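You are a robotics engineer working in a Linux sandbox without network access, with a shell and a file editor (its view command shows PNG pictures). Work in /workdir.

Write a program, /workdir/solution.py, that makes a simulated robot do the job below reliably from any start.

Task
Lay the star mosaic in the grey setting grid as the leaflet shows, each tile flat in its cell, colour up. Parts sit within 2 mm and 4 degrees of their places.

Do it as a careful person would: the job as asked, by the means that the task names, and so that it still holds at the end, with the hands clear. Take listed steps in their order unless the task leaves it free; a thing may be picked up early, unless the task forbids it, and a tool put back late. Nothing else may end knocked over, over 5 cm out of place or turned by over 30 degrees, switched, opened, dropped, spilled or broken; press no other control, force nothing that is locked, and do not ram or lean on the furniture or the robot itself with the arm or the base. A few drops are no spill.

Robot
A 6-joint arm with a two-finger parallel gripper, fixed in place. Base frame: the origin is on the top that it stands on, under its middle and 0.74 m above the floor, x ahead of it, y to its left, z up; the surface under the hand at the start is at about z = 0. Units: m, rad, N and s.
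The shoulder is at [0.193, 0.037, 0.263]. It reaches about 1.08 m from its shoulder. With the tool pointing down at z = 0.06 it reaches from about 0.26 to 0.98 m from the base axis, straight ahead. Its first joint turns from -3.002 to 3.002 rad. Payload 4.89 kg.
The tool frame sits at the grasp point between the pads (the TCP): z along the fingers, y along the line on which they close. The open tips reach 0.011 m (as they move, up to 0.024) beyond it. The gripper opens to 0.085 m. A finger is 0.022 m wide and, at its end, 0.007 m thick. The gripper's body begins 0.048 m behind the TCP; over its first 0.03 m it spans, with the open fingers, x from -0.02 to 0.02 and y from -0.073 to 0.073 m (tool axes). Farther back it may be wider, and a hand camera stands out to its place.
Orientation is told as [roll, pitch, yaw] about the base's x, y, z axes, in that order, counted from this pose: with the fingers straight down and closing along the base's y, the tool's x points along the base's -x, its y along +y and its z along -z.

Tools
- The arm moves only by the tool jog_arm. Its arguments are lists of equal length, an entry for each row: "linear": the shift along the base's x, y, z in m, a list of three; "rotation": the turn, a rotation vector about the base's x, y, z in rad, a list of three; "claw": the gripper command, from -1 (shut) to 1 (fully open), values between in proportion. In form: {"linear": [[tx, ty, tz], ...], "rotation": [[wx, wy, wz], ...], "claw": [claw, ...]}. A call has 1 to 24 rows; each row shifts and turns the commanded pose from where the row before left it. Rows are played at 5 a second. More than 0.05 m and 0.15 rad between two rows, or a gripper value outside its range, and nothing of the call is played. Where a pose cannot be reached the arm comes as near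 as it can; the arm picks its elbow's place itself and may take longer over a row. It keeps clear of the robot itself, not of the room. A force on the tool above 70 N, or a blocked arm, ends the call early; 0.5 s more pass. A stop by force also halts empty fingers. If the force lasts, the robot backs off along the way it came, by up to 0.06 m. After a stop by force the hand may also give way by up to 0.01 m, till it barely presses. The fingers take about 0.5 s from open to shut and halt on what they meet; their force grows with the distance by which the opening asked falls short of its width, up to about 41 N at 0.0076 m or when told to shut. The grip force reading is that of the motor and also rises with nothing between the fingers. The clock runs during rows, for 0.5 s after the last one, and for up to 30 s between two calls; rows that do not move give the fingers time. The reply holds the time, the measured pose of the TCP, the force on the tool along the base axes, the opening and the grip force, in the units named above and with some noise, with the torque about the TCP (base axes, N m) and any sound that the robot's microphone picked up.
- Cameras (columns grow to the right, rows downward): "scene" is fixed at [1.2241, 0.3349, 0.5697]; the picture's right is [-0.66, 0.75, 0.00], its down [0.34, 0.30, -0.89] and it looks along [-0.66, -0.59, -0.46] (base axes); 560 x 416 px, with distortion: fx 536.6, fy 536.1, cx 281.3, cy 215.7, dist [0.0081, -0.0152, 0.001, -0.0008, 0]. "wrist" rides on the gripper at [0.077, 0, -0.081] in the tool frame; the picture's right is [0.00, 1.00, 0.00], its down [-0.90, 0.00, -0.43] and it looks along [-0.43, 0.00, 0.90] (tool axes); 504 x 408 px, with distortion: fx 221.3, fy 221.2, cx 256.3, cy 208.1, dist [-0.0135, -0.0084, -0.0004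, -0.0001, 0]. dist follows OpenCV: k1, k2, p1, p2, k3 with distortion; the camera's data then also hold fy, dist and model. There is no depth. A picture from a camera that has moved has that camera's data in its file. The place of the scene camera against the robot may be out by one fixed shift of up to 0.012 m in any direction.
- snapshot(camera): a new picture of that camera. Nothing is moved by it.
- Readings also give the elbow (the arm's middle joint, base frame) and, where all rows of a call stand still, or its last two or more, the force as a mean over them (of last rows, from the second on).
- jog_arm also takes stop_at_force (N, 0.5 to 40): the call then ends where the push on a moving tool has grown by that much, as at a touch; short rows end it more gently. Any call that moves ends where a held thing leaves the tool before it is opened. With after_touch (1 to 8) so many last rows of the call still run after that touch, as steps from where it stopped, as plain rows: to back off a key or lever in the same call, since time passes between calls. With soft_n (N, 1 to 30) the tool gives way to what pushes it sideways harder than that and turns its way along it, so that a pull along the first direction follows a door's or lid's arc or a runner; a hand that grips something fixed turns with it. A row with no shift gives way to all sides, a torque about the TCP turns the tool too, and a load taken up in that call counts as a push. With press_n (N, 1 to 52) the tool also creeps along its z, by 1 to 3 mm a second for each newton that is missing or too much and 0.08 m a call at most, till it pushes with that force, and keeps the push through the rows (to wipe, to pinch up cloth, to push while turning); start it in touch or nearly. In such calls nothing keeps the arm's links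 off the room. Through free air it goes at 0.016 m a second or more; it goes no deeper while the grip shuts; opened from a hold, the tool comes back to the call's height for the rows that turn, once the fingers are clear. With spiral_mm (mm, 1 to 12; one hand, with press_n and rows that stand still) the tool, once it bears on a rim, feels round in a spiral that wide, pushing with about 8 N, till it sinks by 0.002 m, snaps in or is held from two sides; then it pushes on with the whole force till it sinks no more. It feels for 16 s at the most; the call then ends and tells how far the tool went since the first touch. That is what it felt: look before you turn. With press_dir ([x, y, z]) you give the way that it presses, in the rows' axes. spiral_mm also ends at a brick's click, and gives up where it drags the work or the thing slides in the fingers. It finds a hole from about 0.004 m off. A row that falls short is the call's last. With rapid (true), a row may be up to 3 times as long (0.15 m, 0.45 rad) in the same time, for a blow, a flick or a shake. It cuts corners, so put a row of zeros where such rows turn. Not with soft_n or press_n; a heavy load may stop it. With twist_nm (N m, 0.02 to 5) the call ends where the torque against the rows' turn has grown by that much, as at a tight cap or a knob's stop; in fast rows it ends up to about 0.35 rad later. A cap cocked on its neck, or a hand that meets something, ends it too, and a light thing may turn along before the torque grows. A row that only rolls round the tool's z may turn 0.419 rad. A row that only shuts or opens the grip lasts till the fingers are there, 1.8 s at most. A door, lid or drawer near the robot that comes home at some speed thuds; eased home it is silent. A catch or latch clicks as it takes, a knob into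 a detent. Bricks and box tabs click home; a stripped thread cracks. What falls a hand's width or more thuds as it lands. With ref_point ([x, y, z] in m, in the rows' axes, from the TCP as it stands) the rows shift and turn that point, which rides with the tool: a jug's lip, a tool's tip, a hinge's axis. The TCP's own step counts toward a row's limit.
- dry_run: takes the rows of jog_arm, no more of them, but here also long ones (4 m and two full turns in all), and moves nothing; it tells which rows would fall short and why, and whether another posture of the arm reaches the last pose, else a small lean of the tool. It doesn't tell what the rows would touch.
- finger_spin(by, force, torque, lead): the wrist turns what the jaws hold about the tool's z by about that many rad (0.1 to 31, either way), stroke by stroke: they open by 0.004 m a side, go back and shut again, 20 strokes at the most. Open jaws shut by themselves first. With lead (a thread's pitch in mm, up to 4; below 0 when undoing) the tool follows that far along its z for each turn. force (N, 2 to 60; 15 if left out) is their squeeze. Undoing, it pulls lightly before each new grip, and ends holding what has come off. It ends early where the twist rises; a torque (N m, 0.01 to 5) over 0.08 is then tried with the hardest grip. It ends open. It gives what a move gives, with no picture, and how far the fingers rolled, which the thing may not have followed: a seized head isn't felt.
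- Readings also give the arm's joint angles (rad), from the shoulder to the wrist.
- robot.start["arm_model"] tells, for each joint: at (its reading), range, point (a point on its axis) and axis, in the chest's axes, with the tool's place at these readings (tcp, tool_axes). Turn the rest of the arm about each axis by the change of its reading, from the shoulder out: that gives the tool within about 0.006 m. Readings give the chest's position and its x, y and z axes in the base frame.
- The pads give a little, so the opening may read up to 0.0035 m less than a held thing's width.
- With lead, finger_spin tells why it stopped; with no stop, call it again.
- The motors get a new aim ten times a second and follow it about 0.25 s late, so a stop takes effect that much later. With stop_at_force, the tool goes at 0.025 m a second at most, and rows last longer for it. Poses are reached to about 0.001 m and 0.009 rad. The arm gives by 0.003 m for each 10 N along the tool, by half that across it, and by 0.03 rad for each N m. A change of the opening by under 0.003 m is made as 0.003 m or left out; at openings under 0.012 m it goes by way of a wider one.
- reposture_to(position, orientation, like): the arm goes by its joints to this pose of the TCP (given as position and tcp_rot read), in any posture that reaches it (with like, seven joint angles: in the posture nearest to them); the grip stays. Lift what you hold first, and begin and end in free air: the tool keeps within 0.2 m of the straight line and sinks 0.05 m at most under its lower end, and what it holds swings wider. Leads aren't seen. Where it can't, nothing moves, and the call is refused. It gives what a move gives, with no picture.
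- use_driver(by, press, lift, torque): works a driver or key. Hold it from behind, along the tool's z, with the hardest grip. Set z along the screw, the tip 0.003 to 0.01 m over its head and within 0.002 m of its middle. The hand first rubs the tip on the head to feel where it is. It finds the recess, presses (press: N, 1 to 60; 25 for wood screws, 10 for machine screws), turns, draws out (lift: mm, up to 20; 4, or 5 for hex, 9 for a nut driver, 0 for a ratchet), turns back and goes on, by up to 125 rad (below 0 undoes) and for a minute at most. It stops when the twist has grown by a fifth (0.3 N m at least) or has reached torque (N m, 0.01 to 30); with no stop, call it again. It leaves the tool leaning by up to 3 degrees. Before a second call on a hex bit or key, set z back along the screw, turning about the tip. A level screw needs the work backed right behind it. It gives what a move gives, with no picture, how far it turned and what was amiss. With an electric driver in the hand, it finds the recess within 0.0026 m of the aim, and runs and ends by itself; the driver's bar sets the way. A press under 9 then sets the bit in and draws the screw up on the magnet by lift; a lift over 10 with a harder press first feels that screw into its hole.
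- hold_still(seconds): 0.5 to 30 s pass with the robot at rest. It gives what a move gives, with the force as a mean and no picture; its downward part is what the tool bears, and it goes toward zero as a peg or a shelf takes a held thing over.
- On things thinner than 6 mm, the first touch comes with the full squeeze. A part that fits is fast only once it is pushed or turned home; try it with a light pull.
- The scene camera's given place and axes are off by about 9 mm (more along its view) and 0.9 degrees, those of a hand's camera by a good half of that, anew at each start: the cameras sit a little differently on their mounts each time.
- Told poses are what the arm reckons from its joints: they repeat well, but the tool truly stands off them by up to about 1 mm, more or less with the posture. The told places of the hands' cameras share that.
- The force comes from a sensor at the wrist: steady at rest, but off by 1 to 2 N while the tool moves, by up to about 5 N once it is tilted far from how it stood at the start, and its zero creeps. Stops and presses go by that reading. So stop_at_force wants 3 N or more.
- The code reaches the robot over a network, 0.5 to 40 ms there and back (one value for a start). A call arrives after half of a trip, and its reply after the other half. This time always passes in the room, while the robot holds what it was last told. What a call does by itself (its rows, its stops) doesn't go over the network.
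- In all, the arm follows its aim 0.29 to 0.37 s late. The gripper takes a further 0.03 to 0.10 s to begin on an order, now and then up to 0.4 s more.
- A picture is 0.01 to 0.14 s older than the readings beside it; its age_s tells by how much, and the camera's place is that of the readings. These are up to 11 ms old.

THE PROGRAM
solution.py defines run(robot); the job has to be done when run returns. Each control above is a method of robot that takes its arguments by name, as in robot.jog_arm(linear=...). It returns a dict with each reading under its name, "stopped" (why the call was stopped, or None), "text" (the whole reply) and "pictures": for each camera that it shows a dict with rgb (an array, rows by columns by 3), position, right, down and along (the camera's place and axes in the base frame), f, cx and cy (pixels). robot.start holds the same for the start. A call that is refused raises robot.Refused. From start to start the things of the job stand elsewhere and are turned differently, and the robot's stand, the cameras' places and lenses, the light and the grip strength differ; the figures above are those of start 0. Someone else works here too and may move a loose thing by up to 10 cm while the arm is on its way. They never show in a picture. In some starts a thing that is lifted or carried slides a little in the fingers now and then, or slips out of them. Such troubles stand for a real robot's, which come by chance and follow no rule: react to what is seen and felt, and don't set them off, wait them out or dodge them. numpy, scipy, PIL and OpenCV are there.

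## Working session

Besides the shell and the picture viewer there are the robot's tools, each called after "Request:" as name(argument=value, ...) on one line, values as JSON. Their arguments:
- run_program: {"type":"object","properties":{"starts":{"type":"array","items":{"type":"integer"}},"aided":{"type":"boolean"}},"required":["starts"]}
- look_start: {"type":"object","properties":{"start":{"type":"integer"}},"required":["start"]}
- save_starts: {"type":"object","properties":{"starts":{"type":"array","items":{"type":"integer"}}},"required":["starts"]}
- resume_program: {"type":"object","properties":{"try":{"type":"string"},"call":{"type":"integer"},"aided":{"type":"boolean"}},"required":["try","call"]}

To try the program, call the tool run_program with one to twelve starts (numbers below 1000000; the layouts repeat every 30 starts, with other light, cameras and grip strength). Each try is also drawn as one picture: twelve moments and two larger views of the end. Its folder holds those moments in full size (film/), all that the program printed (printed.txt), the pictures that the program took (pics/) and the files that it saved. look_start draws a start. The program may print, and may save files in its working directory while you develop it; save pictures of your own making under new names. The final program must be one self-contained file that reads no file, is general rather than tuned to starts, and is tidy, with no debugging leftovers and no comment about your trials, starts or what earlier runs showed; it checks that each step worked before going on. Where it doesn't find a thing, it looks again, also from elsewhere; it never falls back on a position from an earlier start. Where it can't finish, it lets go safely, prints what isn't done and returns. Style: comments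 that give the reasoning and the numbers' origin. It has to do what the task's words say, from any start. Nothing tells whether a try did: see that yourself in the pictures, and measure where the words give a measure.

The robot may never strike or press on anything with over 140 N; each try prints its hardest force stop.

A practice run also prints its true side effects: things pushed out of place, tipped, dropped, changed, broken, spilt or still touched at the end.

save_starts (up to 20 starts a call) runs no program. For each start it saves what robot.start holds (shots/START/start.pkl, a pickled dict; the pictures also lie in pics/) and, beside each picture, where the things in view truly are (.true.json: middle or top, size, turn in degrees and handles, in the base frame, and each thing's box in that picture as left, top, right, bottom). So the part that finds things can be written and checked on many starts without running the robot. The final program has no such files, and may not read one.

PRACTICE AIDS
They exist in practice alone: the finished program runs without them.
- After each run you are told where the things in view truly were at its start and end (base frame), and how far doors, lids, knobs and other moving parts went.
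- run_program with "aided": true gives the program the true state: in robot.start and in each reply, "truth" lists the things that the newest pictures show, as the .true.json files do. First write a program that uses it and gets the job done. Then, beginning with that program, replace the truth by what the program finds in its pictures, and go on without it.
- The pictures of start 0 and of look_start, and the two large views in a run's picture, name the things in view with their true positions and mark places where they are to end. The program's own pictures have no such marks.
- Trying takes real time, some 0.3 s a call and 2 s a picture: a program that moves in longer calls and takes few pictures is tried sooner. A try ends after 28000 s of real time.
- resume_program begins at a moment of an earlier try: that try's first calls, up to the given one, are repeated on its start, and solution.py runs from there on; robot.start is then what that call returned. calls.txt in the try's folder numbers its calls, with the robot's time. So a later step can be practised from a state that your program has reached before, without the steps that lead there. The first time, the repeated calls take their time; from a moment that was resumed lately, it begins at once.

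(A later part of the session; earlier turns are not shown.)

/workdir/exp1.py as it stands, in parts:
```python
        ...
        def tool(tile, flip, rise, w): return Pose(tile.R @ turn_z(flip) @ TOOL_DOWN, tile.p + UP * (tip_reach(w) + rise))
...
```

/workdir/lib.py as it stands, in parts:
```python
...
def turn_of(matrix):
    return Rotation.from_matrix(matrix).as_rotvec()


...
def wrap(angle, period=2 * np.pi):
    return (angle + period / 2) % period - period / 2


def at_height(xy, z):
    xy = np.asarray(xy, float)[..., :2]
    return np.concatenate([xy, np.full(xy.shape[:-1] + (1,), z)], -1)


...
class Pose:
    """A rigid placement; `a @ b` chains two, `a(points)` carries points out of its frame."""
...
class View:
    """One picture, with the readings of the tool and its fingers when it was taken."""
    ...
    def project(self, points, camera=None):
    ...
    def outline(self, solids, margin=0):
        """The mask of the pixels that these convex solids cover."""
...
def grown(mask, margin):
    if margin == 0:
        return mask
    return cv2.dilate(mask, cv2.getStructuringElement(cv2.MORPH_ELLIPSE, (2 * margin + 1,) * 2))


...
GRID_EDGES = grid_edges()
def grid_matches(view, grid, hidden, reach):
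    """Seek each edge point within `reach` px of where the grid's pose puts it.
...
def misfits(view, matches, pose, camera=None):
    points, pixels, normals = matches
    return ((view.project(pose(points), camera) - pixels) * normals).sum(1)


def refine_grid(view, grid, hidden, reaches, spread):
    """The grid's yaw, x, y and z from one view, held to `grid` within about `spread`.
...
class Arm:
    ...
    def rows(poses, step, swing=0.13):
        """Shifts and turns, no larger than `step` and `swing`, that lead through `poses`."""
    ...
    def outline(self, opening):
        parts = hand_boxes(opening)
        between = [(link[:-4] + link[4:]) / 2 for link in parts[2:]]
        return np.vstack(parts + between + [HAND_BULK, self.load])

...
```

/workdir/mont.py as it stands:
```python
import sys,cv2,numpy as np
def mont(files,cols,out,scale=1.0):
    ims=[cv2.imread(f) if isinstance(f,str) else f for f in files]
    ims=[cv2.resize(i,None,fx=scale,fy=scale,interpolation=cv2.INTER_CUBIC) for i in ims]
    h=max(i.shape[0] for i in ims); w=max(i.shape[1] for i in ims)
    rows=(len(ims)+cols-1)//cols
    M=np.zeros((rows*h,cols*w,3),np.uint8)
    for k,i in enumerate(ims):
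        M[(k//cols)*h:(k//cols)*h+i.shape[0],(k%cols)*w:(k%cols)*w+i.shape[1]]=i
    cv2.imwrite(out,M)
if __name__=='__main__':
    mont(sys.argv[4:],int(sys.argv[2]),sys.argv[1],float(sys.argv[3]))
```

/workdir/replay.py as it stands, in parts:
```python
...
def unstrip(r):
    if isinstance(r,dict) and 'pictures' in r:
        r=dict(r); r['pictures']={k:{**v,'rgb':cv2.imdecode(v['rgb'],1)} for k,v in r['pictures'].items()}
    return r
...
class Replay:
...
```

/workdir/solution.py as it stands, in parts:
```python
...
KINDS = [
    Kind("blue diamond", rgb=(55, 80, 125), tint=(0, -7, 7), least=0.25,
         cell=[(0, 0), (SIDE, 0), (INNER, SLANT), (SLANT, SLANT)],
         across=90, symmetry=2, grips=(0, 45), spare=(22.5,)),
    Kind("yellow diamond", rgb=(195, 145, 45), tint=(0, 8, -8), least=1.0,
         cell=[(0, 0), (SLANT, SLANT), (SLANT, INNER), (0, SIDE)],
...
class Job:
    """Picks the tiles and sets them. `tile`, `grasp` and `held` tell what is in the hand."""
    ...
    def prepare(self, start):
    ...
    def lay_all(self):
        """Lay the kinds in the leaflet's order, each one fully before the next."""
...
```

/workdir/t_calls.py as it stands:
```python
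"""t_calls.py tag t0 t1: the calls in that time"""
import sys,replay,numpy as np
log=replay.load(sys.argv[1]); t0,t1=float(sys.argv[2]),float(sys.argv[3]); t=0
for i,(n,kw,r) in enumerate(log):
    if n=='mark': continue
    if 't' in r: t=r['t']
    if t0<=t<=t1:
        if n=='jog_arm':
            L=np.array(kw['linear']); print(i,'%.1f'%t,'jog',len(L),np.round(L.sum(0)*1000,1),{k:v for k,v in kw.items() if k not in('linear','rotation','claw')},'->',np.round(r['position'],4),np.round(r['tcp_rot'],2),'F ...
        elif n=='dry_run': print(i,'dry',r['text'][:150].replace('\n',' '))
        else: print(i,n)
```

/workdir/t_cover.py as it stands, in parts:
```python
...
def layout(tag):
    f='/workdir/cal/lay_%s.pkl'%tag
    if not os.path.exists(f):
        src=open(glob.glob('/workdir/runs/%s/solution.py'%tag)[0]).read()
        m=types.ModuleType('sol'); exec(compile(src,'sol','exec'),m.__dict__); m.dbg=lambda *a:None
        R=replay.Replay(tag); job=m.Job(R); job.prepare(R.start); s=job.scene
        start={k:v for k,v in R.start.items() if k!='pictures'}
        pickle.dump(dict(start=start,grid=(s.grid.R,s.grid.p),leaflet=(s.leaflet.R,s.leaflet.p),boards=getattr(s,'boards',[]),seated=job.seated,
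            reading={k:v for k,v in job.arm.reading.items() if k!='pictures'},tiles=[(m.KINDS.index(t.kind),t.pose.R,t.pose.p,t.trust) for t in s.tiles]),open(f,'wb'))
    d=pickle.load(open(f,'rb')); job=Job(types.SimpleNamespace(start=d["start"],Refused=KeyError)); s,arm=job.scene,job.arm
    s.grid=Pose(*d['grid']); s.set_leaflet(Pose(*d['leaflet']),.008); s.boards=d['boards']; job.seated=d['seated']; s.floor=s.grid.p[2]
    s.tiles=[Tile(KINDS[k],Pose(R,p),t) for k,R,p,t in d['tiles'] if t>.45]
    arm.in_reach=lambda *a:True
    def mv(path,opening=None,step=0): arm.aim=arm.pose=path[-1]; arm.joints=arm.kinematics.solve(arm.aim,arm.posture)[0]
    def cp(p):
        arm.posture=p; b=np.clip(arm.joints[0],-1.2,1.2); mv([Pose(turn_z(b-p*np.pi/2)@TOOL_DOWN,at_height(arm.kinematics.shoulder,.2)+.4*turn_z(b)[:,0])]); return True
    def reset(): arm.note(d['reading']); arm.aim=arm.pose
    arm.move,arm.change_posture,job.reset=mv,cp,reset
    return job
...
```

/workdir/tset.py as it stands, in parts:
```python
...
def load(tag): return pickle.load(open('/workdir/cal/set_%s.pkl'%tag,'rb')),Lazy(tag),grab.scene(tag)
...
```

Request:
run_program(starts=[272,279,243])

```text
start 272: the program ran to its end; ended at 1038 s after 616 calls; force stops 0; side effects: none; picture: runs/037_start272/film.png
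truly, at the start (base frame, m): mosaic setting grid middle [0.373, 0.089, 0.014], turned -48.0 degrees; diamond tile middle [0.269, 0.261, 0.017], turned -43.0 degrees; diamond tile middle [0.298, 0.38, 0.017], turned -48.0 degrees; diamond tile middle [0.179, 0.351, 0.017], turned -44.0 degrees; diamond tile middle [0.247, 0.517, 0.015], turned -64.0 degrees; diamond tile middle [0.11, 0.419, 0.017], turned -15.0 degrees; diamond tile middle [0.224, 0.306, 0.017], turned -48.0 degrees; diamond tile middle [0.253, 0.426, 0.017], turned -44.0 degrees; diamond tile middle [0.169, 0.477, 0.017], turned -160.0 degrees; triangle tile middle [0.151, 0.137, 0.008], turned 39.0 degrees; triangle tile middle [0.114, 0.283, 0.017], turned 152.0 degrees; triangle tile middle [0.068, 0.214, 0.008], turned 53.0 degrees; triangle tile middle [0.034, 0.354, 0.017], turned -154.0 degrees; square tile middle [0.612, -0.223, 0.017], turned -43.0 degrees; square tile middle [0.564, -0.176, 0.017], turned -48.0 degrees; square tile middle [0.517, -0.128, 0.017], turned -44.0 degrees
truly, at the end (base frame, m): mosaic setting grid middle [0.373, 0.089, 0.014], turned -48.0 degrees; diamond tile middle [0.412, 0.071, 0.032], turned -116.0 degrees; diamond tile middle [0.355, 0.051, 0.032], turned -26.0 degrees; diamond tile middle [0.392, 0.128, 0.032], turned -26.0 degrees; diamond tile middle [0.335, 0.108, 0.032], turned -115.0 degrees; diamond tile middle [0.333, 0.075, 0.032], turned -71.0 degrees; diamond tile middle [0.388, 0.049, 0.032], turned 19.0 degrees; diamond tile middle [0.414, 0.103, 0.032], turned -70.0 degrees; diamond tile middle [0.36, 0.129, 0.032], turned -161.0 degrees; triangle tile middle [0.42, 0.131, 0.032], turned 42.0 degrees; triangle tile middle [0.331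, 0.136, 0.032], turned 132.0 degrees; triangle tile middle [0.415, 0.042, 0.032], turned -48.0 degrees; triangle tile middle [0.327, 0.047, 0.032], turned -138.0 degrees; square tile middle [0.452, 0.085, 0.032], turned -48.0 degrees; square tile middle [0.378, 0.167, 0.032], turned -48.0 degrees; square tile middle [0.369, 0.011, 0.032], turned -48.0 degrees
Trying again, as nothing is to be felt where a face should be
The mosaic is laid.

start 279: the program ran to its end; ended at 880 s after 534 calls; force stops 0; side effects: none; picture: runs/037_start279/film.png
truly, at the start (base frame, m): mosaic setting grid middle [0.358, 0.081, 0.014], turned -46.0 degrees; diamond tile middle [0.269, 0.261, 0.017], turned -43.0 degrees; diamond tile middle [0.32, 0.401, 0.017], turned 133.0 degrees; diamond tile middle [0.179, 0.351, 0.017], turned -44.0 degrees; diamond tile middle [0.214, 0.516, 0.017], turned 72.0 degrees; diamond tile middle [0.344, 0.335, 0.017], turned -43.0 degrees; diamond tile middle [0.224, 0.306, 0.017], turned -48.0 degrees; diamond tile middle [0.253, 0.426, 0.017], turned -44.0 degrees; diamond tile middle [0.135, 0.418, 0.017], turned -93.0 degrees; triangle tile middle [0.118, 0.192, 0.014], turned -52.0 degrees; triangle tile middle [0.093, 0.254, 0.017], turned 105.0 degrees; triangle tile middle [-0.001, 0.295, 0.008], turned -124.0 degrees; triangle tile middle [0.031, 0.368, 0.012], turned 121.0 degrees; square tile middle [0.62, -0.118, 0.017], turned 98.0 degrees; square tile middle [0.6, -0.195, 0.017], turned 123.0 degrees; square tile middle [0.425, -0.135, 0.013], turned -179.0 degrees
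truly, at the end (base frame, m): mosaic setting grid middle [0.358, 0.081, 0.014], turned -46.0 degrees; diamond tile middle [0.341, 0.042, 0.032], turned -23.0 degrees; diamond tile middle [0.32, 0.099, 0.032], turned 66.0 degrees; diamond tile middle [0.397, 0.064, 0.032], turned 67.0 degrees; diamond tile middle [0.375, 0.12, 0.032], turned -23.0 degrees; diamond tile middle [0.319, 0.066, 0.032], turned -69.0 degrees; diamond tile middle [0.373, 0.042, 0.032], turned 22.0 degrees; diamond tile middle [0.398, 0.096, 0.032], turned -69.0 degrees; diamond tile middle [0.343, 0.121, 0.032], turned -159.0 degrees; triangle tile middle [0.313, 0.037, 0.032], turned -136.0 degrees; triangle tile middle [0.405, 0.124, 0.032], turned 44.0 degrees; triangle tile middle [0.315, 0.127, 0.032], turned 134.0 degrees; triangle tile middle [0.402, 0.036, 0.032], turned -46.0 degrees; square tile middle [0.28, 0.083, 0.032], turned 134.0 degrees; square tile middle [0.436, 0.079, 0.032], turned 134.0 degrees; square tile middle [0.36, 0.16, 0.032], turned -136.0 degrees
Trying again, as the arm did not get through (stopped in row 4: the held thing left the tool)
Trying again, as the arm did not get through (stopped in row 6: the held thing left the tool)
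Stopped, as the grid is not to be seen. Not done: 3 x green bar

start 243: the program ran to its end; ended at 883 s after 585 calls; force stops 0; side effects: none; picture: runs/037_start243/film.png
truly, at the start (base frame, m): mosaic setting grid middle [0.411, -0.444, 0.014], turned 96.0 degrees; diamond tile middle [0.275, -0.644, 0.017], turned 92.0 degrees; diamond tile middle [0.17, -0.708, 0.017], turned 87.0 degrees; diamond tile middle [0.275, -0.772, 0.017], turned 91.0 degrees; diamond tile middle [0.132, -0.845, 0.017], turned 43.0 degrees; diamond tile middle [0.187, -0.638, 0.017], turned -158.0 degrees; diamond tile middle [0.275, -0.708, 0.017], turned 87.0 degrees; diamond tile middle [0.17, -0.772, 0.017], turned 91.0 degrees; diamond tile middle [0.328, -0.891, 0.014], turned 156.0 degrees; triangle tile middle [0.376, -0.649, 0.017], turned 92.0 degrees; triangle tile middle [0.38, -0.777, 0.017], turned 62.0 degrees; triangle tile middle [0.396, -0.87, 0.017], turned 180.0 degrees; triangle tile middle [0.249, -0.885, 0.013], turned 94.0 degrees; square tile middle [0.345, -0.029, 0.017], turned -164.0 degrees; square tile middle [0.375, -0.127, 0.017], turned 87.0 degrees; square tile middle [0.375, -0.193, 0.017], turned 91.0 degrees
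truly, at the end (base frame, m): mosaic setting grid middle [0.411, -0.444, 0.014], turned 96.0 degrees; diamond tile middle [0.374, -0.464, 0.032], turned 119.0 degrees; diamond tile middle [0.449, -0.424, 0.032], turned 118.0 degrees; diamond tile middle [0.39, -0.407, 0.032], turned 28.0 degrees; diamond tile middle [0.431, -0.482, 0.032], turned 28.0 degrees; diamond tile middle [0.452, -0.456, 0.032], turned -107.0 degrees; diamond tile middle [0.37, -0.432, 0.032], turned 73.0 degrees; diamond tile middle [0.423, -0.403, 0.032], turned 163.0 degrees; diamond tile middle [0.399, -0.485, 0.032], turned 163.0 degrees; triangle tile middle [0.405, -0.381, 0.032], turned 96.0 degrees; triangle tile middle [0.474, -0.438, 0.032], turned 6.0 degrees; triangle tile middle [0.349, -0.45, 0.032], turned -175.0 degrees; triangle tile middle [0.417, -0.507, 0.032], turned -84.0 degrees; square tile middle [0.361, -0.505, 0.032], turned -174.0 degrees; square tile middle [0.461, -0.383, 0.032], turned 95.0 degrees; square tile middle [0.471, -0.494, 0.032], turned 96.0 degrees
The mosaic is laid.
```

```bash
cd /workdir; for s in 272 279 243; do echo == $s; grep -E "refit|LOST" runs/037_start$s/dbg.txt | cut -c1-60 | paste - - - | column -t | cut -c1-170; done; tail -12 runs/037_start279/dbg.txt
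```

```text
== 272
== 279
== 243
  refit 0.96 110 [-1.  -2.1 -0.5]
  cell 3 [-1.05 -2.13 -0.46]
  stop True [-0.13  0.05  8.87] -1.1
  SEAT -0.6 
green bar at [0.585 0.018 0.017] t=846 f0 0.78
   try 0.98 0.93 1 tilt 0 low 8.7
  felt 0.3 top 24.9 fit 0.91
  grip up -1 cost 0.00 0.018 35.7 [ 0.3 -0.6 -0.3] tilt 0
  held 0.72 [-0.19 -0.47  0.02] 7.3 loose 0.80 [ 0.   0.1 -1.6] [-0.   1.   0.1]
  refit 0.44 47 [ 0.4  1.5 -1.5]
  GRID LOST
  park [ 0.359 -0.22   0.016] True -0.2 tilt 0 face 0 bash: column: command not found
bash: column: command not found
bash: column: command not found
```

```bash
cd /workdir; for s in 272 279 243; do echo == $s; grep -E "refit|LOST" runs/037_start$s/dbg.txt | cut -c8-60 | tr '\n' ';'; echo; done; cat t_snaps.py; grep -h "  cell" runs/0{29,31,33}*/dbg.txt | wc -l
```

```text
== 272
 0.96 394 ; 0.97 664 [-0.1  1.1 -3.9]; 0.86 267 [ 0.6 -0.4 -0. ]; 0.92 291 [0.1 0.  0.2]; 0.89 354 [-0.4 -0.1  0.2]; 0.88 396 [-0.2  0.4 -0.1]; 0.90 326 [ 0.1  0.1 -0.1]; 0.88 296 [ 0.1 -0.5 -0.1]; 0.88 229 [-0.4 -0.2  0.3]; 0.92 294 [ 0.5  0.4 -0.3]; 0.88 241 [-0.1  0.2  0.2]; 0.88 236 [-0.4  0.2 -0. ]; 0.95 278 [ 0.3 -0.1  0.1]; 0.88 247 [-0.3 -0.2  0.4]; 0.94 266 [ 0.5 -0.5 -0.6]; 0.83 229 [-0.2  1.4  0.6]; 0.86 118 [-0.6 -0.6  0.2]; 0.89 109 [ 0.8  0.6 -0.5]; 0.88 149 [-0.7 -1.7  0.3]; 0.93 140 [ 0.7  0.2 -0.6]; 0.92 102 [-0.9  0.2  0.4]; 0.94 110 [ 0.6 -0.3 -0.4]; 0.92 35 [-0.1  0.9 -0.2]; 1.00 66 [-0.5  0.1 -1.8]; 0.99 155 [ 0.3 -0.2  2.1];
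== 279
 0.97 609 ; 0.98 671 [ 2.2 13.6 -7.5]; 0.95 305 [1.4 0.5 0.3]; 0.91 289 [-0.1 -0.2 -0. ]; 0.84 331 [-0.5 -0.4  1.3]; 0.92 438 [-1.4  0.4 -0.2]; 0.90 275 [ 1.   1.6 -0. ]; 0.90 350 [-0.6 -1.  -0.6]; 0.92 240 [ 0.4 -0.5  0.4]; 0.85 278 [-0.4  0.8 -0. ]; 0.88 228 [-0.7  0.9 -0.2]; 0.81 202 [-0.2 -1.7 -0. ]; 0.87 264 [1.2 1.7 0.4]; 0.92 255 [ 0.6 -0.9 -0.6]; 0.83 224 [-1.4 -1.9  0.8]; 0.85 253 [ 0.1  2.6 -0.1]; 0.91 143 [-0.4 -1.5 -0.2]; 0.90 143 [ 1.5 -0.4  0.8]; 0.84 129 [-1.3 -1.6 -0.6]; 0.97 115 [0.9 3.3 0.1]; 0.96 110 [-1.  -2.1 -0.5]; 0.44 47 [ 0.4  1.5 -1.5];LOST;
== 243
 0.91 592 ; 0.83 570 [ 0.7 -1.6  0.7]; 0.92 293 [ 0.6 -0.2  0.4]; 0.92 291 [-0.2 -0.1 -0.2]; 0.87 381 [-0.2  0.2 -0.5]; 0.81 314 [-0.2  0.4  0. ]; 0.83 303 [ 0.4 -0.1 -0.2]; 0.80 300 [-0.5 -0.6 -0. ]; 0.79 247 [0.4 0.1 0.1]; 0.87 232 [0.4 0.5 0.3]; 0.81 207 [-0.9 -0.1 -0.3]; 0.88 222 [ 0.2 -0.4 -0.3]; 0.82 221 [0.4 0.4 0.5]; 0.92 236 [-0.5 -0.7  0.2]; 0.76 184 [ 0.5  0.8 -0.2]; 0.81 193 [-0.3 -0.2 -0.5]; 0.90 118 [ 0.6 -0.1  0.5]; 0.90 103 [-1.  -0.1 -0.9]; 0.90 125 [0.8 0.6 1.1]; 0.88 115 [-0.1 -0.2 -0.5]; 0.88 90 [-0.3 -0.8  0.5]; 0.80 60 [ 0.1  1.1 -0.7]; 0.88 29 [ 0.  -0.4 -0.6]; 0.97 28 [-0.   0.5 -1.4]; 1.00 133 [-0.1 -0.5  1.9];
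"""t_snaps.py tag t0 n: numbers of the next n snapshots"""
import sys,replay
def snaps(tag,t0,n):
    t=0;out=[]
    for i,(name,kw,r) in enumerate(replay.load(tag)):
        if name!='mark' and 't' in r: t=r['t']
        if name=='snapshot' and t>=t0 and len(out)<n: out.append(i)
    return out
if __name__=='__main__':
    a=sys.argv[1:]
    print(' '.join('%s:%d'%(a[k],i) for k in range(0,len(a),3) for i in snaps(a[k],float(a[k+1]),int(a[k+2]))))
714
```

```bash
cd /workdir; cat > t_lost.py <<'E'
"""t_lost.py tag: replay, collect every check_grid's inputs"""
import sys,types,glob,pickle,replay,numpy as np
for tag in sys.argv[1:]:
    src=open(glob.glob('/workdir/runs/%s/solution.py'%tag)[0]).read()
    m=types.ModuleType('sol'); exec(compile(src,'sol','exec'),m.__dict__); m.dbg=lambda *a:None; m.dbg_trouble=lambda *a:None
    R=replay.Replay(tag); job=m.Job(R); s=job.scene; out=[]
    orig=s.check_grid; last={}
    look=job.arm.look
    def lk():
        v=look(); last[id(v)]=(R.log[R.i][2],job.arm.reading,job.arm.mount.copy(),job.arm.gains.copy()); return v
    job.arm.look=lk
    def cg(view,solids=()):
        out.append(dict(shot=last[id(view)],solids=list(solids),grid=(s.grid.R,s.grid.p),floor=s.floor,laid=[(m.KINDS.index(k),i) for k,i in s.laid],screens=s.screens))
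        return orig(view,solids)
    s.check_grid=cg
    try:
        job.prepare(R.start); job.lay_all()
    except BaseException as e: print(tag,repr(e)[:80])
    pickle.dump(out,open('cal/cg_%s.pkl'%tag,'wb')); print(tag,len(out),flush=True)
E
export OMP_NUM_THREADS=1; (timeout 550 python t_lost.py 037_start279 037_start243 &  timeout 550 python t_lost.py 037_start272; wait) 2>&1 | tail
```

```text
Trying again, as the arm did not get through (stopped in row 4: the held thing left the tool)
Trying again, as the arm did not get through (stopped in row 6: the held thing left the tool)
037_start279 Stuck('the grid is not to be seen')
037_start279 18
Trying again, as nothing is to be felt where a face should be
037_start272 21
037_start243 21
```

```bash
cd /workdir; cat > t_cg.py <<'E'
"""t_cg.py out tag:idx..: draw matches of check_grid"""
import sys,pickle,replay,cv2,numpy as np,lib
from lib import *
from mont import mont
def get(tag,i):
    d=pickle.load(open('cal/cg_%s.pkl'%tag,'rb'))[i]; r,reading,mount,gains=d['shot']
    view=View(replay.unstrip(r)['pictures']['wrist'],reading,mount,gains)
    grid=Pose(d['grid'][0],at_height(d['grid'][1],d['floor']))
    laid=[(grid@KINDS[k].cells[i])(KINDS[k].solid) for k,i in d['laid']]
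    return d,view,grid,view.hand|view.outline(laid+d['solids']+d['screens'])
if __name__=='__main__':
  ims=[]
  for a in sys.argv[2:]:
    tag,i=a.split(':'); d,view,grid,hidden=get(tag,int(i))
    g,share,count=refine_grid(view,grid,hidden,(5,2.5,1.5),0.003)
    print(a,share,count,np.round(1000*(g.p-grid.p),1),np.round(1000*turn_of(g.R@grid.R.T),1))
    S=2; im=cv2.resize(np.uint8(np.clip(view.rgb,0,255))[...,::-1],None,fx=S,fy=S,interpolation=cv2.INTER_CUBIC).copy()
    for G,col in ((grid,(255,128,0)),(g,None)):
        m,n=grid_matches(view,G,grown(hidden,3),5 if col else 1.5)
        mf=misfits(view,m,G)
        for p,q,e in zip(view.project(G(m[0])),m[1],mf):
            if col: cv2.circle(im,tuple(np.int32(np.rint((p+.5)*S-.5))),1,col,-1)
            else: cv2.circle(im,tuple(np.int32(np.rint((q+.5)*S-.5))),2,(0,255,0) if abs(e)<.7 else (0,0,255),-1)
        print(len(mf),n)
    ims.append(im)
  mont(ims,2,sys.argv[1],1.0)
E
python t_cg.py v/a.png 037_start279:17 037_start243:19
```

```text
037_start279:17 0.44339622641509435 47 [ 0.4  1.5 -1.8] [ 0.  -0.  -0.4]
46 92
50 106
037_start243:19 0.9655172413793104 28 [-0.   0.5 -3.1] [ 0.   0.  -3.4]
28 28
29 29
```

View /workdir/v/a.png

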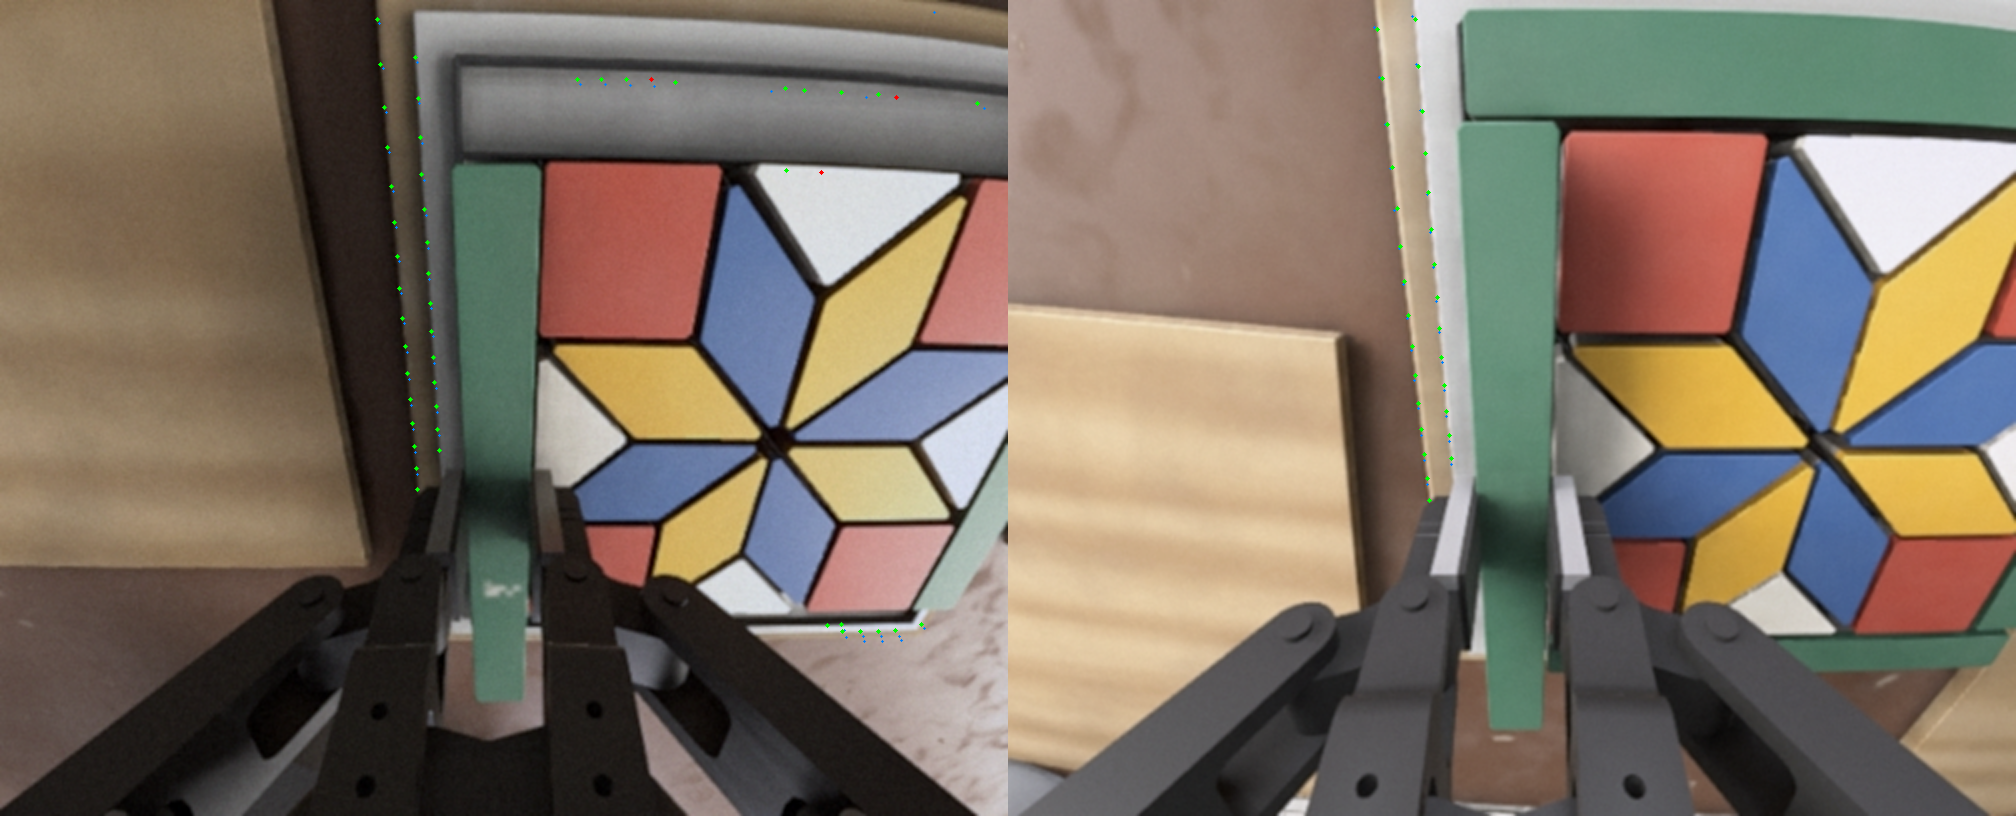

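```bash
cd /workdir; grep -E "calibrated|mount|gauge" runs/037*/dbg.txt; cat > t_m.py <<'E'
import sys,pickle
from t_cg import *
for tag in sys.argv[1:]:
    n=len(pickle.load(open('cal/cg_%s.pkl'%tag,'rb'))); rows=[]
    for i in range(n):
        d,view,grid,hidden=get(tag,i)
        g,share,count=refine_grid(view,grid,hidden,(9,5,2.5,1.5),0.003)
        rows.append((g,view,share,count,d['shot'][1]['joint angles']))
    mean=np.mean([r[0].p for r in rows],0); print(tag,mean)
    for g,view,share,count,j in rows:
        print('%.2f %3d'%(share,count),np.round(1000*(g.p-mean),1),'tool',np.round(1000*(g.p-mean)@view.tool.R,1),'yaw %4.0f'%np.degrees(view.tool.yaw),'post',int(np.sign(j[5])),'%.1f'%(1000*wrap(g.yaw-rows[0][0].yaw)))
E
python t_m.py 037_start279 037_start272
```

```text
runs/037_start243/dbg.txt:calibrated 7 0.96
runs/037_start243/dbg.txt:gauge -0.57 level 24.3
runs/037_start243/dbg.txt:mount [-0.0022 -0.0057  0.0021  0.003   0.0002  0.0056] [ 0.4109 -0.4447  0.0242] [ 0.0047 -0.0041  0.1035]
runs/037_start272/dbg.txt:calibrated 7 0.95
runs/037_start272/dbg.txt:gauge 0.05 level 23.5
runs/037_start272/dbg.txt:mount [ 0.007   0.0034  0.004  -0.0002  0.0037  0.0004] [0.373  0.089  0.0239] [-0.0025  0.002   0.7344]
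runs/037_start279/dbg.txt:calibrated 7 0.91
runs/037_start279/dbg.txt:gauge 1.42 level 24.5
runs/037_start279/dbg.txt:mount [-0.006   0.017  -0.0118  0.0024  0.0004 -0.0076] [0.3608 0.0811 0.0235] [-0.0073 -0.0045  0.7757]
037_start279 [0.35946997 0.08151909 0.02435669]
0.85 335 [ 0.9 -0.8  0.5] tool [-0.8  0.9 -0.5] yaw   89 post 1 0.0
0.92 436 [-0.5 -0.4  0.3] tool [ 0.5 -0.4 -0.3] yaw  179 post 1 0.5
0.91 277 [0.5 1.2 0.3] tool [ 0.5  1.2 -0.3] yaw  135 post -1 -0.8
0.90 351 [-0.1  0.2 -0.3] tool [ 0.2 -0.1  0.3] yaw   90 post -1 0.7
0.92 240 [ 0.3 -0.4  0.1] tool [-0.1  0.5 -0.1] yaw   45 post -1 0.5
0.85 278 [-0.1  0.4  0. ] tool [-0.3 -0.2 -0. ] yaw  -45 post -1 1.4
0.88 228 [-0.7  1.3 -0.2] tool [-0.4  1.4  0.2] yaw -135 post -1 -0.7
0.82 204 [-0.9 -0.4 -0.2] tool [-0.3  1.   0.2] yaw  -46 post -1 0.0
0.87 265 [0.3 1.2 0.2] tool [-1.1  0.6 -0.2] yaw -135 post -1 0.7
0.91 254 [ 0.9  0.3 -0.4] tool [-0.4  0.9  0.4] yaw  135 post -1 1.0
0.83 226 [-0.5 -1.6  0.4] tool [-1.5  0.8 -0.4] yaw   45 post 1 -0.5
0.85 255 [-0.4  1.   0.3] tool [ 1.   0.4 -0.3] yaw  135 post -1 0.8
0.91 143 [-0.8 -0.4  0.1] tool [-0.9 -0.3 -0.1] yaw   44 post -1 -0.1
0.91 144 [ 0.7 -0.8  0.9] tool [ 1.1  0.1 -0.9] yaw  -46 post 1 0.4
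0.85 130 [-0.6 -2.4  0.3] tool [ 1.3  2.1 -0.3] yaw  -46 post 1 2.1
0.97 115 [0.3 0.9 0.4] tool [ 0.9 -0.4 -0.4] yaw   45 post -1 -1.1
0.96 110 [-0.7 -1.2 -0.1] tool [-1.4  0.4  0.1] yaw   45 post -1 -1.4
0.82  98 [ 1.4  2.  -2.4] tool [ 2.4 -0.5  2.4] yaw   45 post -1 0.6
037_start272 [0.37242022 0.08934598 0.02397948]
0.89 354 [ 0.2 -0.4  0.2] tool [-0.4  0.2 -0.2] yaw   87 post 1 0.0
0.88 397 [0.  0.1 0.1] tool [ 0.1  0.  -0.1] yaw   87 post 1 1.0
0.91 327 [ 0.2  0.2 -0. ] tool [-0.2  0.2  0. ] yaw  177 post 1 0.9
0.87 292 [ 0.2 -0.3 -0.1] tool [-0.4 -0.   0.1] yaw  133 post 1 1.2
0.88 229 [-0.1 -0.5  0.2] tool [-0.5  0.3 -0.2] yaw   42 post 1 0.9
0.92 294 [ 0.3 -0.1 -0.1] tool [-0.1  0.3  0.1] yaw   87 post 1 -0.4
0.88 242 [0.2 0.1 0. ] tool [-0.   0.2 -0. ] yaw  132 post 1 -0.3
0.88 237 [-0.2  0.4  0. ] tool [ 0.1 -0.4 -0. ] yaw   42 post -1 0.1
0.95 278 [0.1 0.3 0.1] tool [ 0.3 -0.2 -0.1] yaw   42 post -1 0.0
0.88 247 [-0.2  0.1  0.6] tool [-0.1 -0.2 -0.6] yaw   42 post -1 -0.4
0.94 265 [ 0.3 -0.4 -0.1] tool [-0.5 -0.1  0.1] yaw  132 post 1 0.4
0.83 228 [0.1 0.9 0.5] tool [ 0.6  0.7 -0.5] yaw  132 post -1 1.3
0.88 121 [-0.5  0.3  0.7] tool [-0.2 -0.6 -0.7] yaw   42 post -1 -0.4
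0.89 109 [0.3 1.  0.1] tool [ 0.9 -0.5 -0.2] yaw   42 post -1 -0.5
0.88 150 [-0.4 -0.8  0.5] tool [-0.8  0.3 -0.5] yaw   43 post 1 2.1
0.93 140 [ 0.3 -0.6 -0.1] tool [-0.1  0.6  0.1] yaw   42 post 1 -0.1
0.92 102 [-0.5 -0.4  0.3] tool [-0.6 -0.1 -0.3] yaw   42 post 1 -1.5
0.94 110 [ 0.1 -0.6 -0.2] tool [-0.5 -0.3  0.2] yaw  132 post 1 0.1
0.92  35 [ 0.   0.3 -0.4] tool [ 0.2 -0.2  0.4] yaw   42 post -1 -1.5
1.00  66 [-0.5  0.4 -2.2] tool [-0.6  0.1  2.2] yaw  -48 post -1 -0.1
0.99 155 [-0.1  0.2 -0.1] tool [-0.2 -0.1  0.1] yaw  -48 post -1 0.1
```

```bash
cd /workdir; sed -n 1,150p parts/45_tiles.py
```

```text
# ---------------------------------------------------------------- finding tiles
def contrasts(views, maps, turns, places, inner, outer):
    """For many poses of a flat shape: by how much the maps (0 to 1) are higher at its points
    `inner` than at its points `outer`. What is not seen counts as one half."""
    points = np.vstack([inner, outer]) @ turns.transpose(0, 2, 1) + places[:, None]
    total = 0
    for view, values in zip(views, maps):
        pixels = np.float32(view.project(points))
        seen = cv2.remap(values, pixels[..., 0], pixels[..., 1], cv2.INTER_LINEAR,
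                         borderValue=0.5)
        facing = ((view.camera.p - places) * turns[:, :, 2]).sum(1) > 0
        total = total + facing * (seen[:, :len(inner)].mean(1) - seen[:, len(inner):].mean(1))
    return total / len(views)


def climb(score, guesses, spread, rounds=9):
    """Random search: scatter ever more closely round the best guesses so far."""
    random = np.random.default_rng(0)
    scores = score(guesses)
    for turn_number in range(rounds):
        kept = np.argsort(-scores)[:max(3, 24 - 3 * turn_number)]
        fresh = guesses[random.choice(kept, 240)]
        fresh = fresh + random.normal(size=fresh.shape) * spread * 0.75 ** turn_number
        guesses, scores = np.vstack([guesses[kept], fresh]), np.r_[scores[kept], score(fresh)]
    return guesses[scores.argmax()], scores.max()


def tile_spots(view, image, least, hidden, centre, half):
    """Places within `half` of `centre` where the image stands out and exceeds `least`, the
    clearest first, each with the level of its surroundings and its own."""
    step = 0.0025
    flat, valid, world = view.from_above(image, hidden, centre, half, step, 0.022)
    flat = cv2.GaussianBlur(flat, (0, 0), 1.2)
    # An opening with a 60 mm disc wipes out every tile and leaves boards, table and leaflet.
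    disc = cv2.getStructuringElement(cv2.MORPH_ELLIPSE, (25, 25))
    ground = cv2.dilate(cv2.erode(np.where(valid, flat, flat.max()), disc), disc)
    raised = valid & (flat - ground > 0.3) & (flat > least)
    raised &= flat - ground > 0.5 * cv2.dilate(raised * (flat - ground), np.ones((7, 7)))
    depth = cv2.GaussianBlur(cv2.distanceTransform(np.uint8(raised), cv2.DIST_L2, 5), (0, 0), 1)
    rows, columns = np.nonzero((depth >= cv2.dilate(depth, np.ones((9, 9)))) & (depth > 1.6))
    spots = []
    for at in sorted(zip(rows, columns), key=lambda at: ground[at] - flat[at]):
        if all(np.linalg.norm(world[at] - spot[0]) > 0.018 for spot in spots):
            spots.append((world[at], ground[at], flat[at]))
    return spots


def guess_flat(view, hidden, kind, spot, highest):
    """The flat pose, resting no higher than `highest`, that best covers the coloured patch at
    `spot` to within a few millimetres, and its score from 0 to 1."""
    point, low, high = spot
    level = np.clip((view.likeness(kind) - low) / (high - low) * 2.5 - 0.9, 0, 1)
    level = np.float32(np.where(hidden > 0, 0.5, level))
    inner = np.vstack([kind.rim - 0.002 * kind.outward, 0.5 * kind.rim[::2]])
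    outer = kind.rim + 0.003 * kind.outward

    def poses(x):
        """From the yaw, the shift along and across the tile, and the height of its back."""
        turns = Rotation.from_rotvec(x[:, :1] * UP).as_matrix()
        places = point + (turns @ at_height(x[:, 1:3], 0)[..., None])[..., 0]
        z = np.clip(x[:, 3], 0, highest) + TILE_THICK
        return turns, places + np.outer(z - point[2], view.rise(point))

    random = np.random.default_rng(0)
    guesses = np.column_stack([random.uniform(0, 2 * np.pi, 600),
                               random.uniform(-1, 1, (600, 2)) * [kind.radius - 0.015, 0.005],
                               random.uniform(-0.005, highest + 0.005, 600)])
    best, score = climb(lambda x: contrasts([view], [level], *poses(x), inner, outer), guesses,
                        np.array([0.006 / kind.radius, kind.radius / 8, 0.003, 0.005]))
    turns, places = poses(best[None])
    return Pose(turns[0], places[0]), score


def tile_matches(view, kind, pose, hidden, reach):
    """Seek the outline of the coloured glaze within `reach` px of where the pose puts it.
    Returns (model points, pixels found, normals), their errors in px and the number sought."""
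    outward = kind.outward @ pose.R.T
    # On a side that faces the camera the outline lies where the glaze ends. White tiles
    # have no hue to tell it from the grey; their edge shows 1 mm under the face.
    near = ((view.camera.p - pose(kind.rim)) * outward).sum(1) > 0
    points = kind.rim - np.outer(near * (0.001 if kind.tint is None else GLAZE_DEEP), UP)
    pixels = view.project(pose(points))
    normals = view.across(pose(points), outward, np.cross(outward, pose.R[:, 2]))
    sought = view.shows(pixels, hidden) & view.shows(pixels + 1.5 * normals, hidden)
    points, pixels, normals, near = (a[sought] for a in (points, pixels, normals, near))
    if len(points) == 0:
        return (points, pixels, normals), np.zeros(0), 0
    steps = profile_steps(reach)
    rgb = view.profiles(view.rgb, pixels, normals, steps)
    inside = view.profiles(view.rgb, pixels, normals, np.array([-reach - 1.5]))[:, 0]
    if kind.tint is None:
        change = rgb[:, :-4] - rgb[:, 4:]
        slopes = np.linalg.norm(change, axis=2) / (inside.sum(1)[:, None] + 25) * 5
        # The face is even, so its edge is the first clear change on the way out.
        clear = slopes > np.maximum(0.1, 0.3 * slopes.max(1, keepdims=True))
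        index = (clear[:, :-1] & (slopes[:, :-1] > slopes[:, 1:])).argmax(1)
    else:
        # Against the background, colours mix in proportion. Toward the tile's own side the
        # shading changes as well, which dividing by the brightness takes out.
        light = np.where(near[:, None], rgb.sum(2), inside.sum(1)[:, None]) + 25
        tinted = rgb @ kind.tint / light
        slopes = tinted[:, :-4] - tinted[:, 4:]
        index = slopes.argmax(1)
    place, height, is_peak = peak_places(slopes, steps, index)
    found = is_peak & (height > 0.08)
    matches = points[found], (pixels + place[:, None] * normals)[found], normals[found]
    return matches, np.where(near, 0.6, 0.3)[found], len(points)


def refine_tile(views, hiddens, kind, pose, spread, reaches=(4, 2.5, 1.5)):
    """Fit the tile's outline in all views, held to `pose` within the six rows of `spread`
    (turns and shifts). Returns the pose and how well the outline then fits, from 0 to 1."""
    prior, step = pose, np.zeros(7)

    def strays(x):
        # Blur swells a bright outline by 0 to 0.3 px, which is fitted along with the pose.
        trial = prior.nudged(x[:6] @ spread)
        return np.concatenate([misfits(view, matches, trial) + 0.15 * (1 + x[6])
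                               for view, (matches, _, _) in zip(views, found)])

    def residuals(x):
        # Stray points count less and less. Neighbouring points share their errors,
        # so four of them weigh as one against the prior.
        off = strays(x) / np.maximum(errors, reach / 4)
        return np.r_[np.sign(off) * np.sqrt(np.log1p(off ** 2)) / 2, x]

    for reach in reaches:
        found = [tile_matches(view, kind, pose, hidden, reach)
                 for view, hidden in zip(views, hiddens)]
        errors = np.concatenate([own for _, own, _ in found])
        step = least_squares(residuals, step, max_nfev=15).x
        pose = prior.nudged(step[:6] @ spread)
    fitting = (1 / (1 + (strays(step) / (2 * errors)) ** 2)).sum()
    return pose, fitting / max(12, sum(sought for *_, sought in found))


# Spreads for refine_tile: a tile that lies flat at an unsure height, and one that may lean.
LYING = np.diag([1e-3, 1e-3, 0.1, 0.004, 0.004, 0.008])
LEANING = np.diag([0.3, 0.3, 0.15, 0.006, 0.006, 0.008])


def settle_tile(views, hiddens, kind, pose):
    """Refine a guess in the last view, then in all that show the face. The tile counts as
    flat if that fits about as well. Returns the pose, its fit and the number of those views."""
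    pose, fit = refine_tile(views[-1:], hiddens[-1:], kind, pose, LEANING)
    facing = [(view, hidden) for view, hidden in zip(views, hiddens) if view.faces(pose)]
    if not facing:
        return pose, 0.0, 0
```

```bash
cd /workdir; cat > t_m.py <<'E'
import sys,pickle
from t_cg import *
for tag in sys.argv[1:]:
    n=len(pickle.load(open('cal/cg_%s.pkl'%tag,'rb'))); rows=[]
    for i in range(n):
        d,view,grid,hidden=get(tag,i)
        r,reading,*_=d['shot']; p=r['pictures']['wrist']
        print(i,np.round(1000*(np.array(p['position'])-view.told.p),1),p['age_s'],np.round(reading['joint angles'],2),np.round(reading['position'],3),np.round(reading['tcp_rot'],3),reading['wrist_force'])
E
python t_m.py 037_start279; python t_calls.py 037_start279 835 880 | cut -c1-250
```

```text
0 [0.8 0.3 0.2] 0.031 [-0.04  0.17  0.    2.61  2.78  1.58  1.55] [0.377 0.121 0.074] [ 0.005 -0.009 -1.585] [-0.1, 0.5, 0.1]
1 [1.1 0.3 0.1] 0.04 [-0.21  0.16  0.    2.59  2.75  1.58 -0.2 ] [0.4   0.064 0.079] [-0.007 -0.004 -0.01 ] [0.8, 0.9, -0.8]
2 [0.6 0.3 0.5] 0.04 [-0.14  0.36  0.    2.27 -0.5  -1.57 -2.49] [0.319 0.097 0.075] [ 0.003 -0.005 -0.793] [0.7, 0.5, -0.5]
3 [0.6 0.4 0.6] 0.048 [-0.33  0.38  0.    2.24 -0.52 -1.57 -1.89] [0.343 0.044 0.075] [ 0.005 -0.005 -1.58 ] [0.2, 0.6, -0.6]
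4 [0.5 0.2 0. ] 0.049 [-0.11  0.49  0.    2.04 -0.6  -1.57 -0.88] [0.399 0.098 0.074] [ 0.009  0.004 -2.365] [0.6, 1.0, -0.2]
5 [ 0.6  0.4 -0. ] 0.041 [-0.05  0.42  0.    2.18 -0.54 -1.57  0.74] [0.344 0.121 0.075] [-0.005  0.005  2.349] [0.4, 1.1, -0.3]
6 [1.  0.4 0.6] 0.049 [-0.27  0.35  0.    2.3  -0.49 -1.58  2.09] [0.319 0.066 0.075] [-0.009  0.002  0.782] [1.1, 0.3, -0.4]
7 [0.5 0.8 0.1] 0.048 [-0.3   0.43  0.    2.15 -0.56 -1.58  0.5 ] [0.374 0.043 0.075] [2.000e-03 7.000e-03 2.342e+00] [0.6, -0.1, -0.7]
8 [0.6 0.6 0.1] 0.023 [-0.03  0.37  0.    2.25 -0.52 -1.57  2.34] [0.315 0.126 0.078] [-0.007 -0.004  0.778] [0.3, 1.1, -0.3]
9 [0.7 0.1 0.5] 0.044 [-0.02  0.51  0.    2.   -0.63 -1.57 -2.37] [0.404 0.127 0.075] [ 0.002 -0.007 -0.79 ] [0.2, 0.7, -0.3]
10 [0.3 0.3 0.2] 0.045 [-0.29  0.16  0.    2.59  2.76  1.57  2.07] [0.404 0.037 0.078] [ 8.000e-03  2.000e-03 -2.361e+00] [1.1, 0.7, -0.5]
11 [0.8 0.2 0.1] 0.028 [-0.41  0.33  0.    2.34 -0.47 -1.57 -2.76] [0.314 0.036 0.075] [ 0.002 -0.009 -0.791] [0.5, -0.1, -0.1]
12 [ 0.5  0.2 -0. ] 0.025 [-0.45  0.39  0.    2.21 -0.53 -1.57 -1.23] [0.358 0.004 0.078] [ 0.01   0.006 -2.368] [1.6, 0.1, -1.1]
13 [0.6 0.4 0.2] 0.024 [ 0.09  0.17  0.    2.61  2.79  1.58 -2.26] [0.359 0.16  0.074] [-2.000e-03  7.000e-03  2.346e+00] [0.7, 0.5, -0.7]
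14 [0.3 0.7 0.1] 0.038 [-0.14  0.23  0.    2.48  2.73  1.57 -2.49] [0.438 0.08  0.078] [-0.005  0.009  2.344] [0.8, -0.1, -0.7]
15 [0.6 0.4 0. ] 0.044 [-0.26  0.29  0.    2.41 -0.44 -1.57 -1.04] [0.28  0.08  0.074] [ 0.007  0.003 -2.363] [0.7, 0.5, -0.7]
16 [0.6 0.3 0.2] 0.042 [-0.3   0.52  0.    1.98 -0.64 -1.57 -1.08] [0.429 0.027 0.077] [ 2.000e-03  2.000e-03 -2.365e+00] [0.3, 0.6, -1.5]
17 [0.1 0.3 0. ] 0.037 [ 0.01  0.35  0.    2.3  -0.49 -1.57 -0.76] [0.289 0.137 0.075] [ 3.000e-03  2.000e-03 -2.365e+00] [0.7, 0.1, -1.2]
504 835.0 jog 10 [-197.2   50.2   -9. ] {} -> [0.4288 0.0266 0.0771] [ 0.    0.   -2.37] F [0.3, 0.6, -1.5] w 0.018 None
505 snapshot
506 836.1 jog 2 [-1.2 -1.6 -2.5] {} -> [0.4279 0.0248 0.0748] [ 0.01  0.   -2.37] F [1.0, 1.4, -1.0] w 0.018 None
507 838.6 jog 13 [  0.1   0.  -20. ] {'stop_at_force': 4} -> [0.4281 0.0249 0.0645] [ 0.01  0.   -2.37] F [1.2, 0.8, 0.2] w 0.018 stopped in row 10: the force on the tool changed by as much as was asked; the commanded pose now lie
508 839.8 jog 2 [0. 0. 0.] {} -> [0.4281 0.0249 0.0644] [ 0.01  0.   -2.37] F [1.0, 1.0, -0.4] w 0.0244 None
509 841.1 jog 3 [ 0.1 -0.6  9.3] {} -> [0.4282 0.0248 0.0733] [ 0.01  0.   -2.37] F [0.8, 1.1, -0.6] w 0.0244 None
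510 842.4 jog 2 [0. 0. 0.] {} -> [0.4282 0.0248 0.0733] [ 0.01  0.   -2.37] F [0.8, 1.0, -0.5] w 0.0084 None
511 844.4 jog 8 [  0.   -0.3 -12.7] {'stop_at_force': 4} -> [0.4275 0.0243 0.0642] [ 0.01  0.   -2.37] F [1.3, 0.2, 0.7] w 0.0084 stopped in row 7: the force on the tool changed by as much as was asked; the commanded pose now lies
512 846.0 jog 5 [-0.2  0.1 22.2] {} -> [0.4275 0.0242 0.0863] [ 0.01  0.   -2.37] F [1.6, 0.8, -1.0] w 0.0084 None
513 dry every row is in reach
514 847.9 jog 6 [157.6  -5.9   9.7] {} -> [0.5853 0.0187 0.0956] [-0.   -0.   -2.36] F [0.7, 0.3, -0.3] w 0.0284 None
515 snapshot
516 dry every row is in reach
517 849.2 jog 2 [-0.3 -0.5  8. ] {} -> [0.5849 0.0174 0.1042] [-0.   -0.   -2.36] F [1.3, 0.6, -1.1] w 0.0284 None
518 852.8 jog 14 [  0.    0.2 -66.7] {'stop_at_force': 4} -> [0.5852 0.0173 0.0492] [-0.   -0.   -2.36] F [1.4, 0.7, 0.4] w 0.0072 stopped in row 9: the force on the tool changed by as much as was asked; the commanded pose now lies
519 853.8 jog 2 [-0.4  0.7  4. ] {} -> [0.5845 0.0188 0.0536] [ 0.    0.01 -2.36] F [0.7, 0.6, -0.5] w 0.0292 None
520 856.5 jog 10 [  0.2  -0.4 -14.2] {'stop_at_force': 4} -> [0.5846 0.0188 0.0394] [ 0.    0.   -2.37] F [0.8, 0.7, 0.3] w 0.0292 None
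521 857.8 jog 2 [0. 0. 0.] {} -> [0.5846 0.0187 0.0395] [ 0.    0.   -2.37] F [0.5, 0.1, 1.7] w 0.018 None
522 859.6 jog 6 [ 0.   0.  46.3] {} -> [0.5852 0.0183 0.0856] [ 0.    0.   -2.37] F [1.2, 0.0, -1.8] w 0.018 None
523 dry every row is in reach
524 862.9 jog 13 [-295.9  118.6  -10.5] {} -> [0.2893 0.1369 0.0748] [ 0.    0.   -2.37] F [0.7, 0.1, -1.2] w 0.018 None
525 snapshot
526 865.0 jog 2 [0. 0. 0.] {} -> [0.2893 0.1369 0.0748] [ 0.    0.   -2.37] F [0.8, 0.3, -1.1] w 0.018 None
527 866.5 jog 4 [-0.1  0.  10.8] {} -> [0.2889 0.1368 0.0856] [ 0.    0.   -2.37] F [0.7, 1.2, -2.0] w 0.018 None
528 dry every row is in reach
529 869.6 jog 12 [ 7.040e+01 -3.563e+02 -2.000e-01] {} -> [ 0.3592 -0.2193  0.0854] [0.   0.   2.87] F [1.1, 1.3, -1.7] w 0.018 None
530 873.9 jog 16 [  0.1   0.  -63. ] {'stop_at_force': 4} -> [ 0.3592 -0.22    0.0304] [0.   0.   2.87] F [1.0, 0.8, -0.8] w 0.018 stopped in row 13: the force on the tool changed by as much as was asked; the commanded pose now lie
531 875.2 jog 2 [0. 0. 0.] {} -> [ 0.3592 -0.22    0.0303] [ 0.   -0.    2.87] F [1.2, 0.9, 0.1] w 0.0232 None
532 876.5 jog 2 [0. 0. 0.] {} -> [ 0.3592 -0.22    0.0303] [ 0.   -0.    2.87] F [1.3, 0.9, 0.2] w 0.0324 None
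533 878.3 jog 6 [ 0.1  0.  55.1] {} -> [ 0.3591 -0.2198  0.0857] [ 0.   -0.    2.87] F [0.3, 0.5, -1.2] w 0.0324 None
534 879.8 jog 4 [0. 0. 0.] {} -> [ 0.3591 -0.2198  0.0856] [ 0.   -0.    2.87] F [0.1, 0.7, -1.1] w 0.0324 None
```

```bash
cd /workdir; cat > t_m.py <<'E'
import sys,pickle
from t_cg import *
ims=[]
for i in (16,17):
    d,view,grid,hidden=get('037_start279',i)
    G=Pose(grid.R,[0.3595,0.0815,d['floor']]); S=2
    im=cv2.resize(np.uint8(np.clip(view.rgb,0,255))[...,::-1],None,fx=S,fy=S,interpolation=cv2.INTER_CUBIC).copy()
    pts=[GRID_EDGES[1][GRID_EDGES[3]>0],GRID_EDGES[1][(GRID_EDGES[3]==0)&(np.abs(GRID_EDGES[1]).max(1)>0.09)]]+[KINDS[k].cells[j](KINDS[k].rim) for k,j in d['laid']]
    for p in view.project(G(np.vstack(pts))): cv2.circle(im,tuple(np.int32(np.rint((p+.5)*S-.5))),1,(255,0,255),-1)
    ims.append(im)
mont(ims,2,'v/a.png',1.0)
E
python t_m.py
```

```text
(no output)
```

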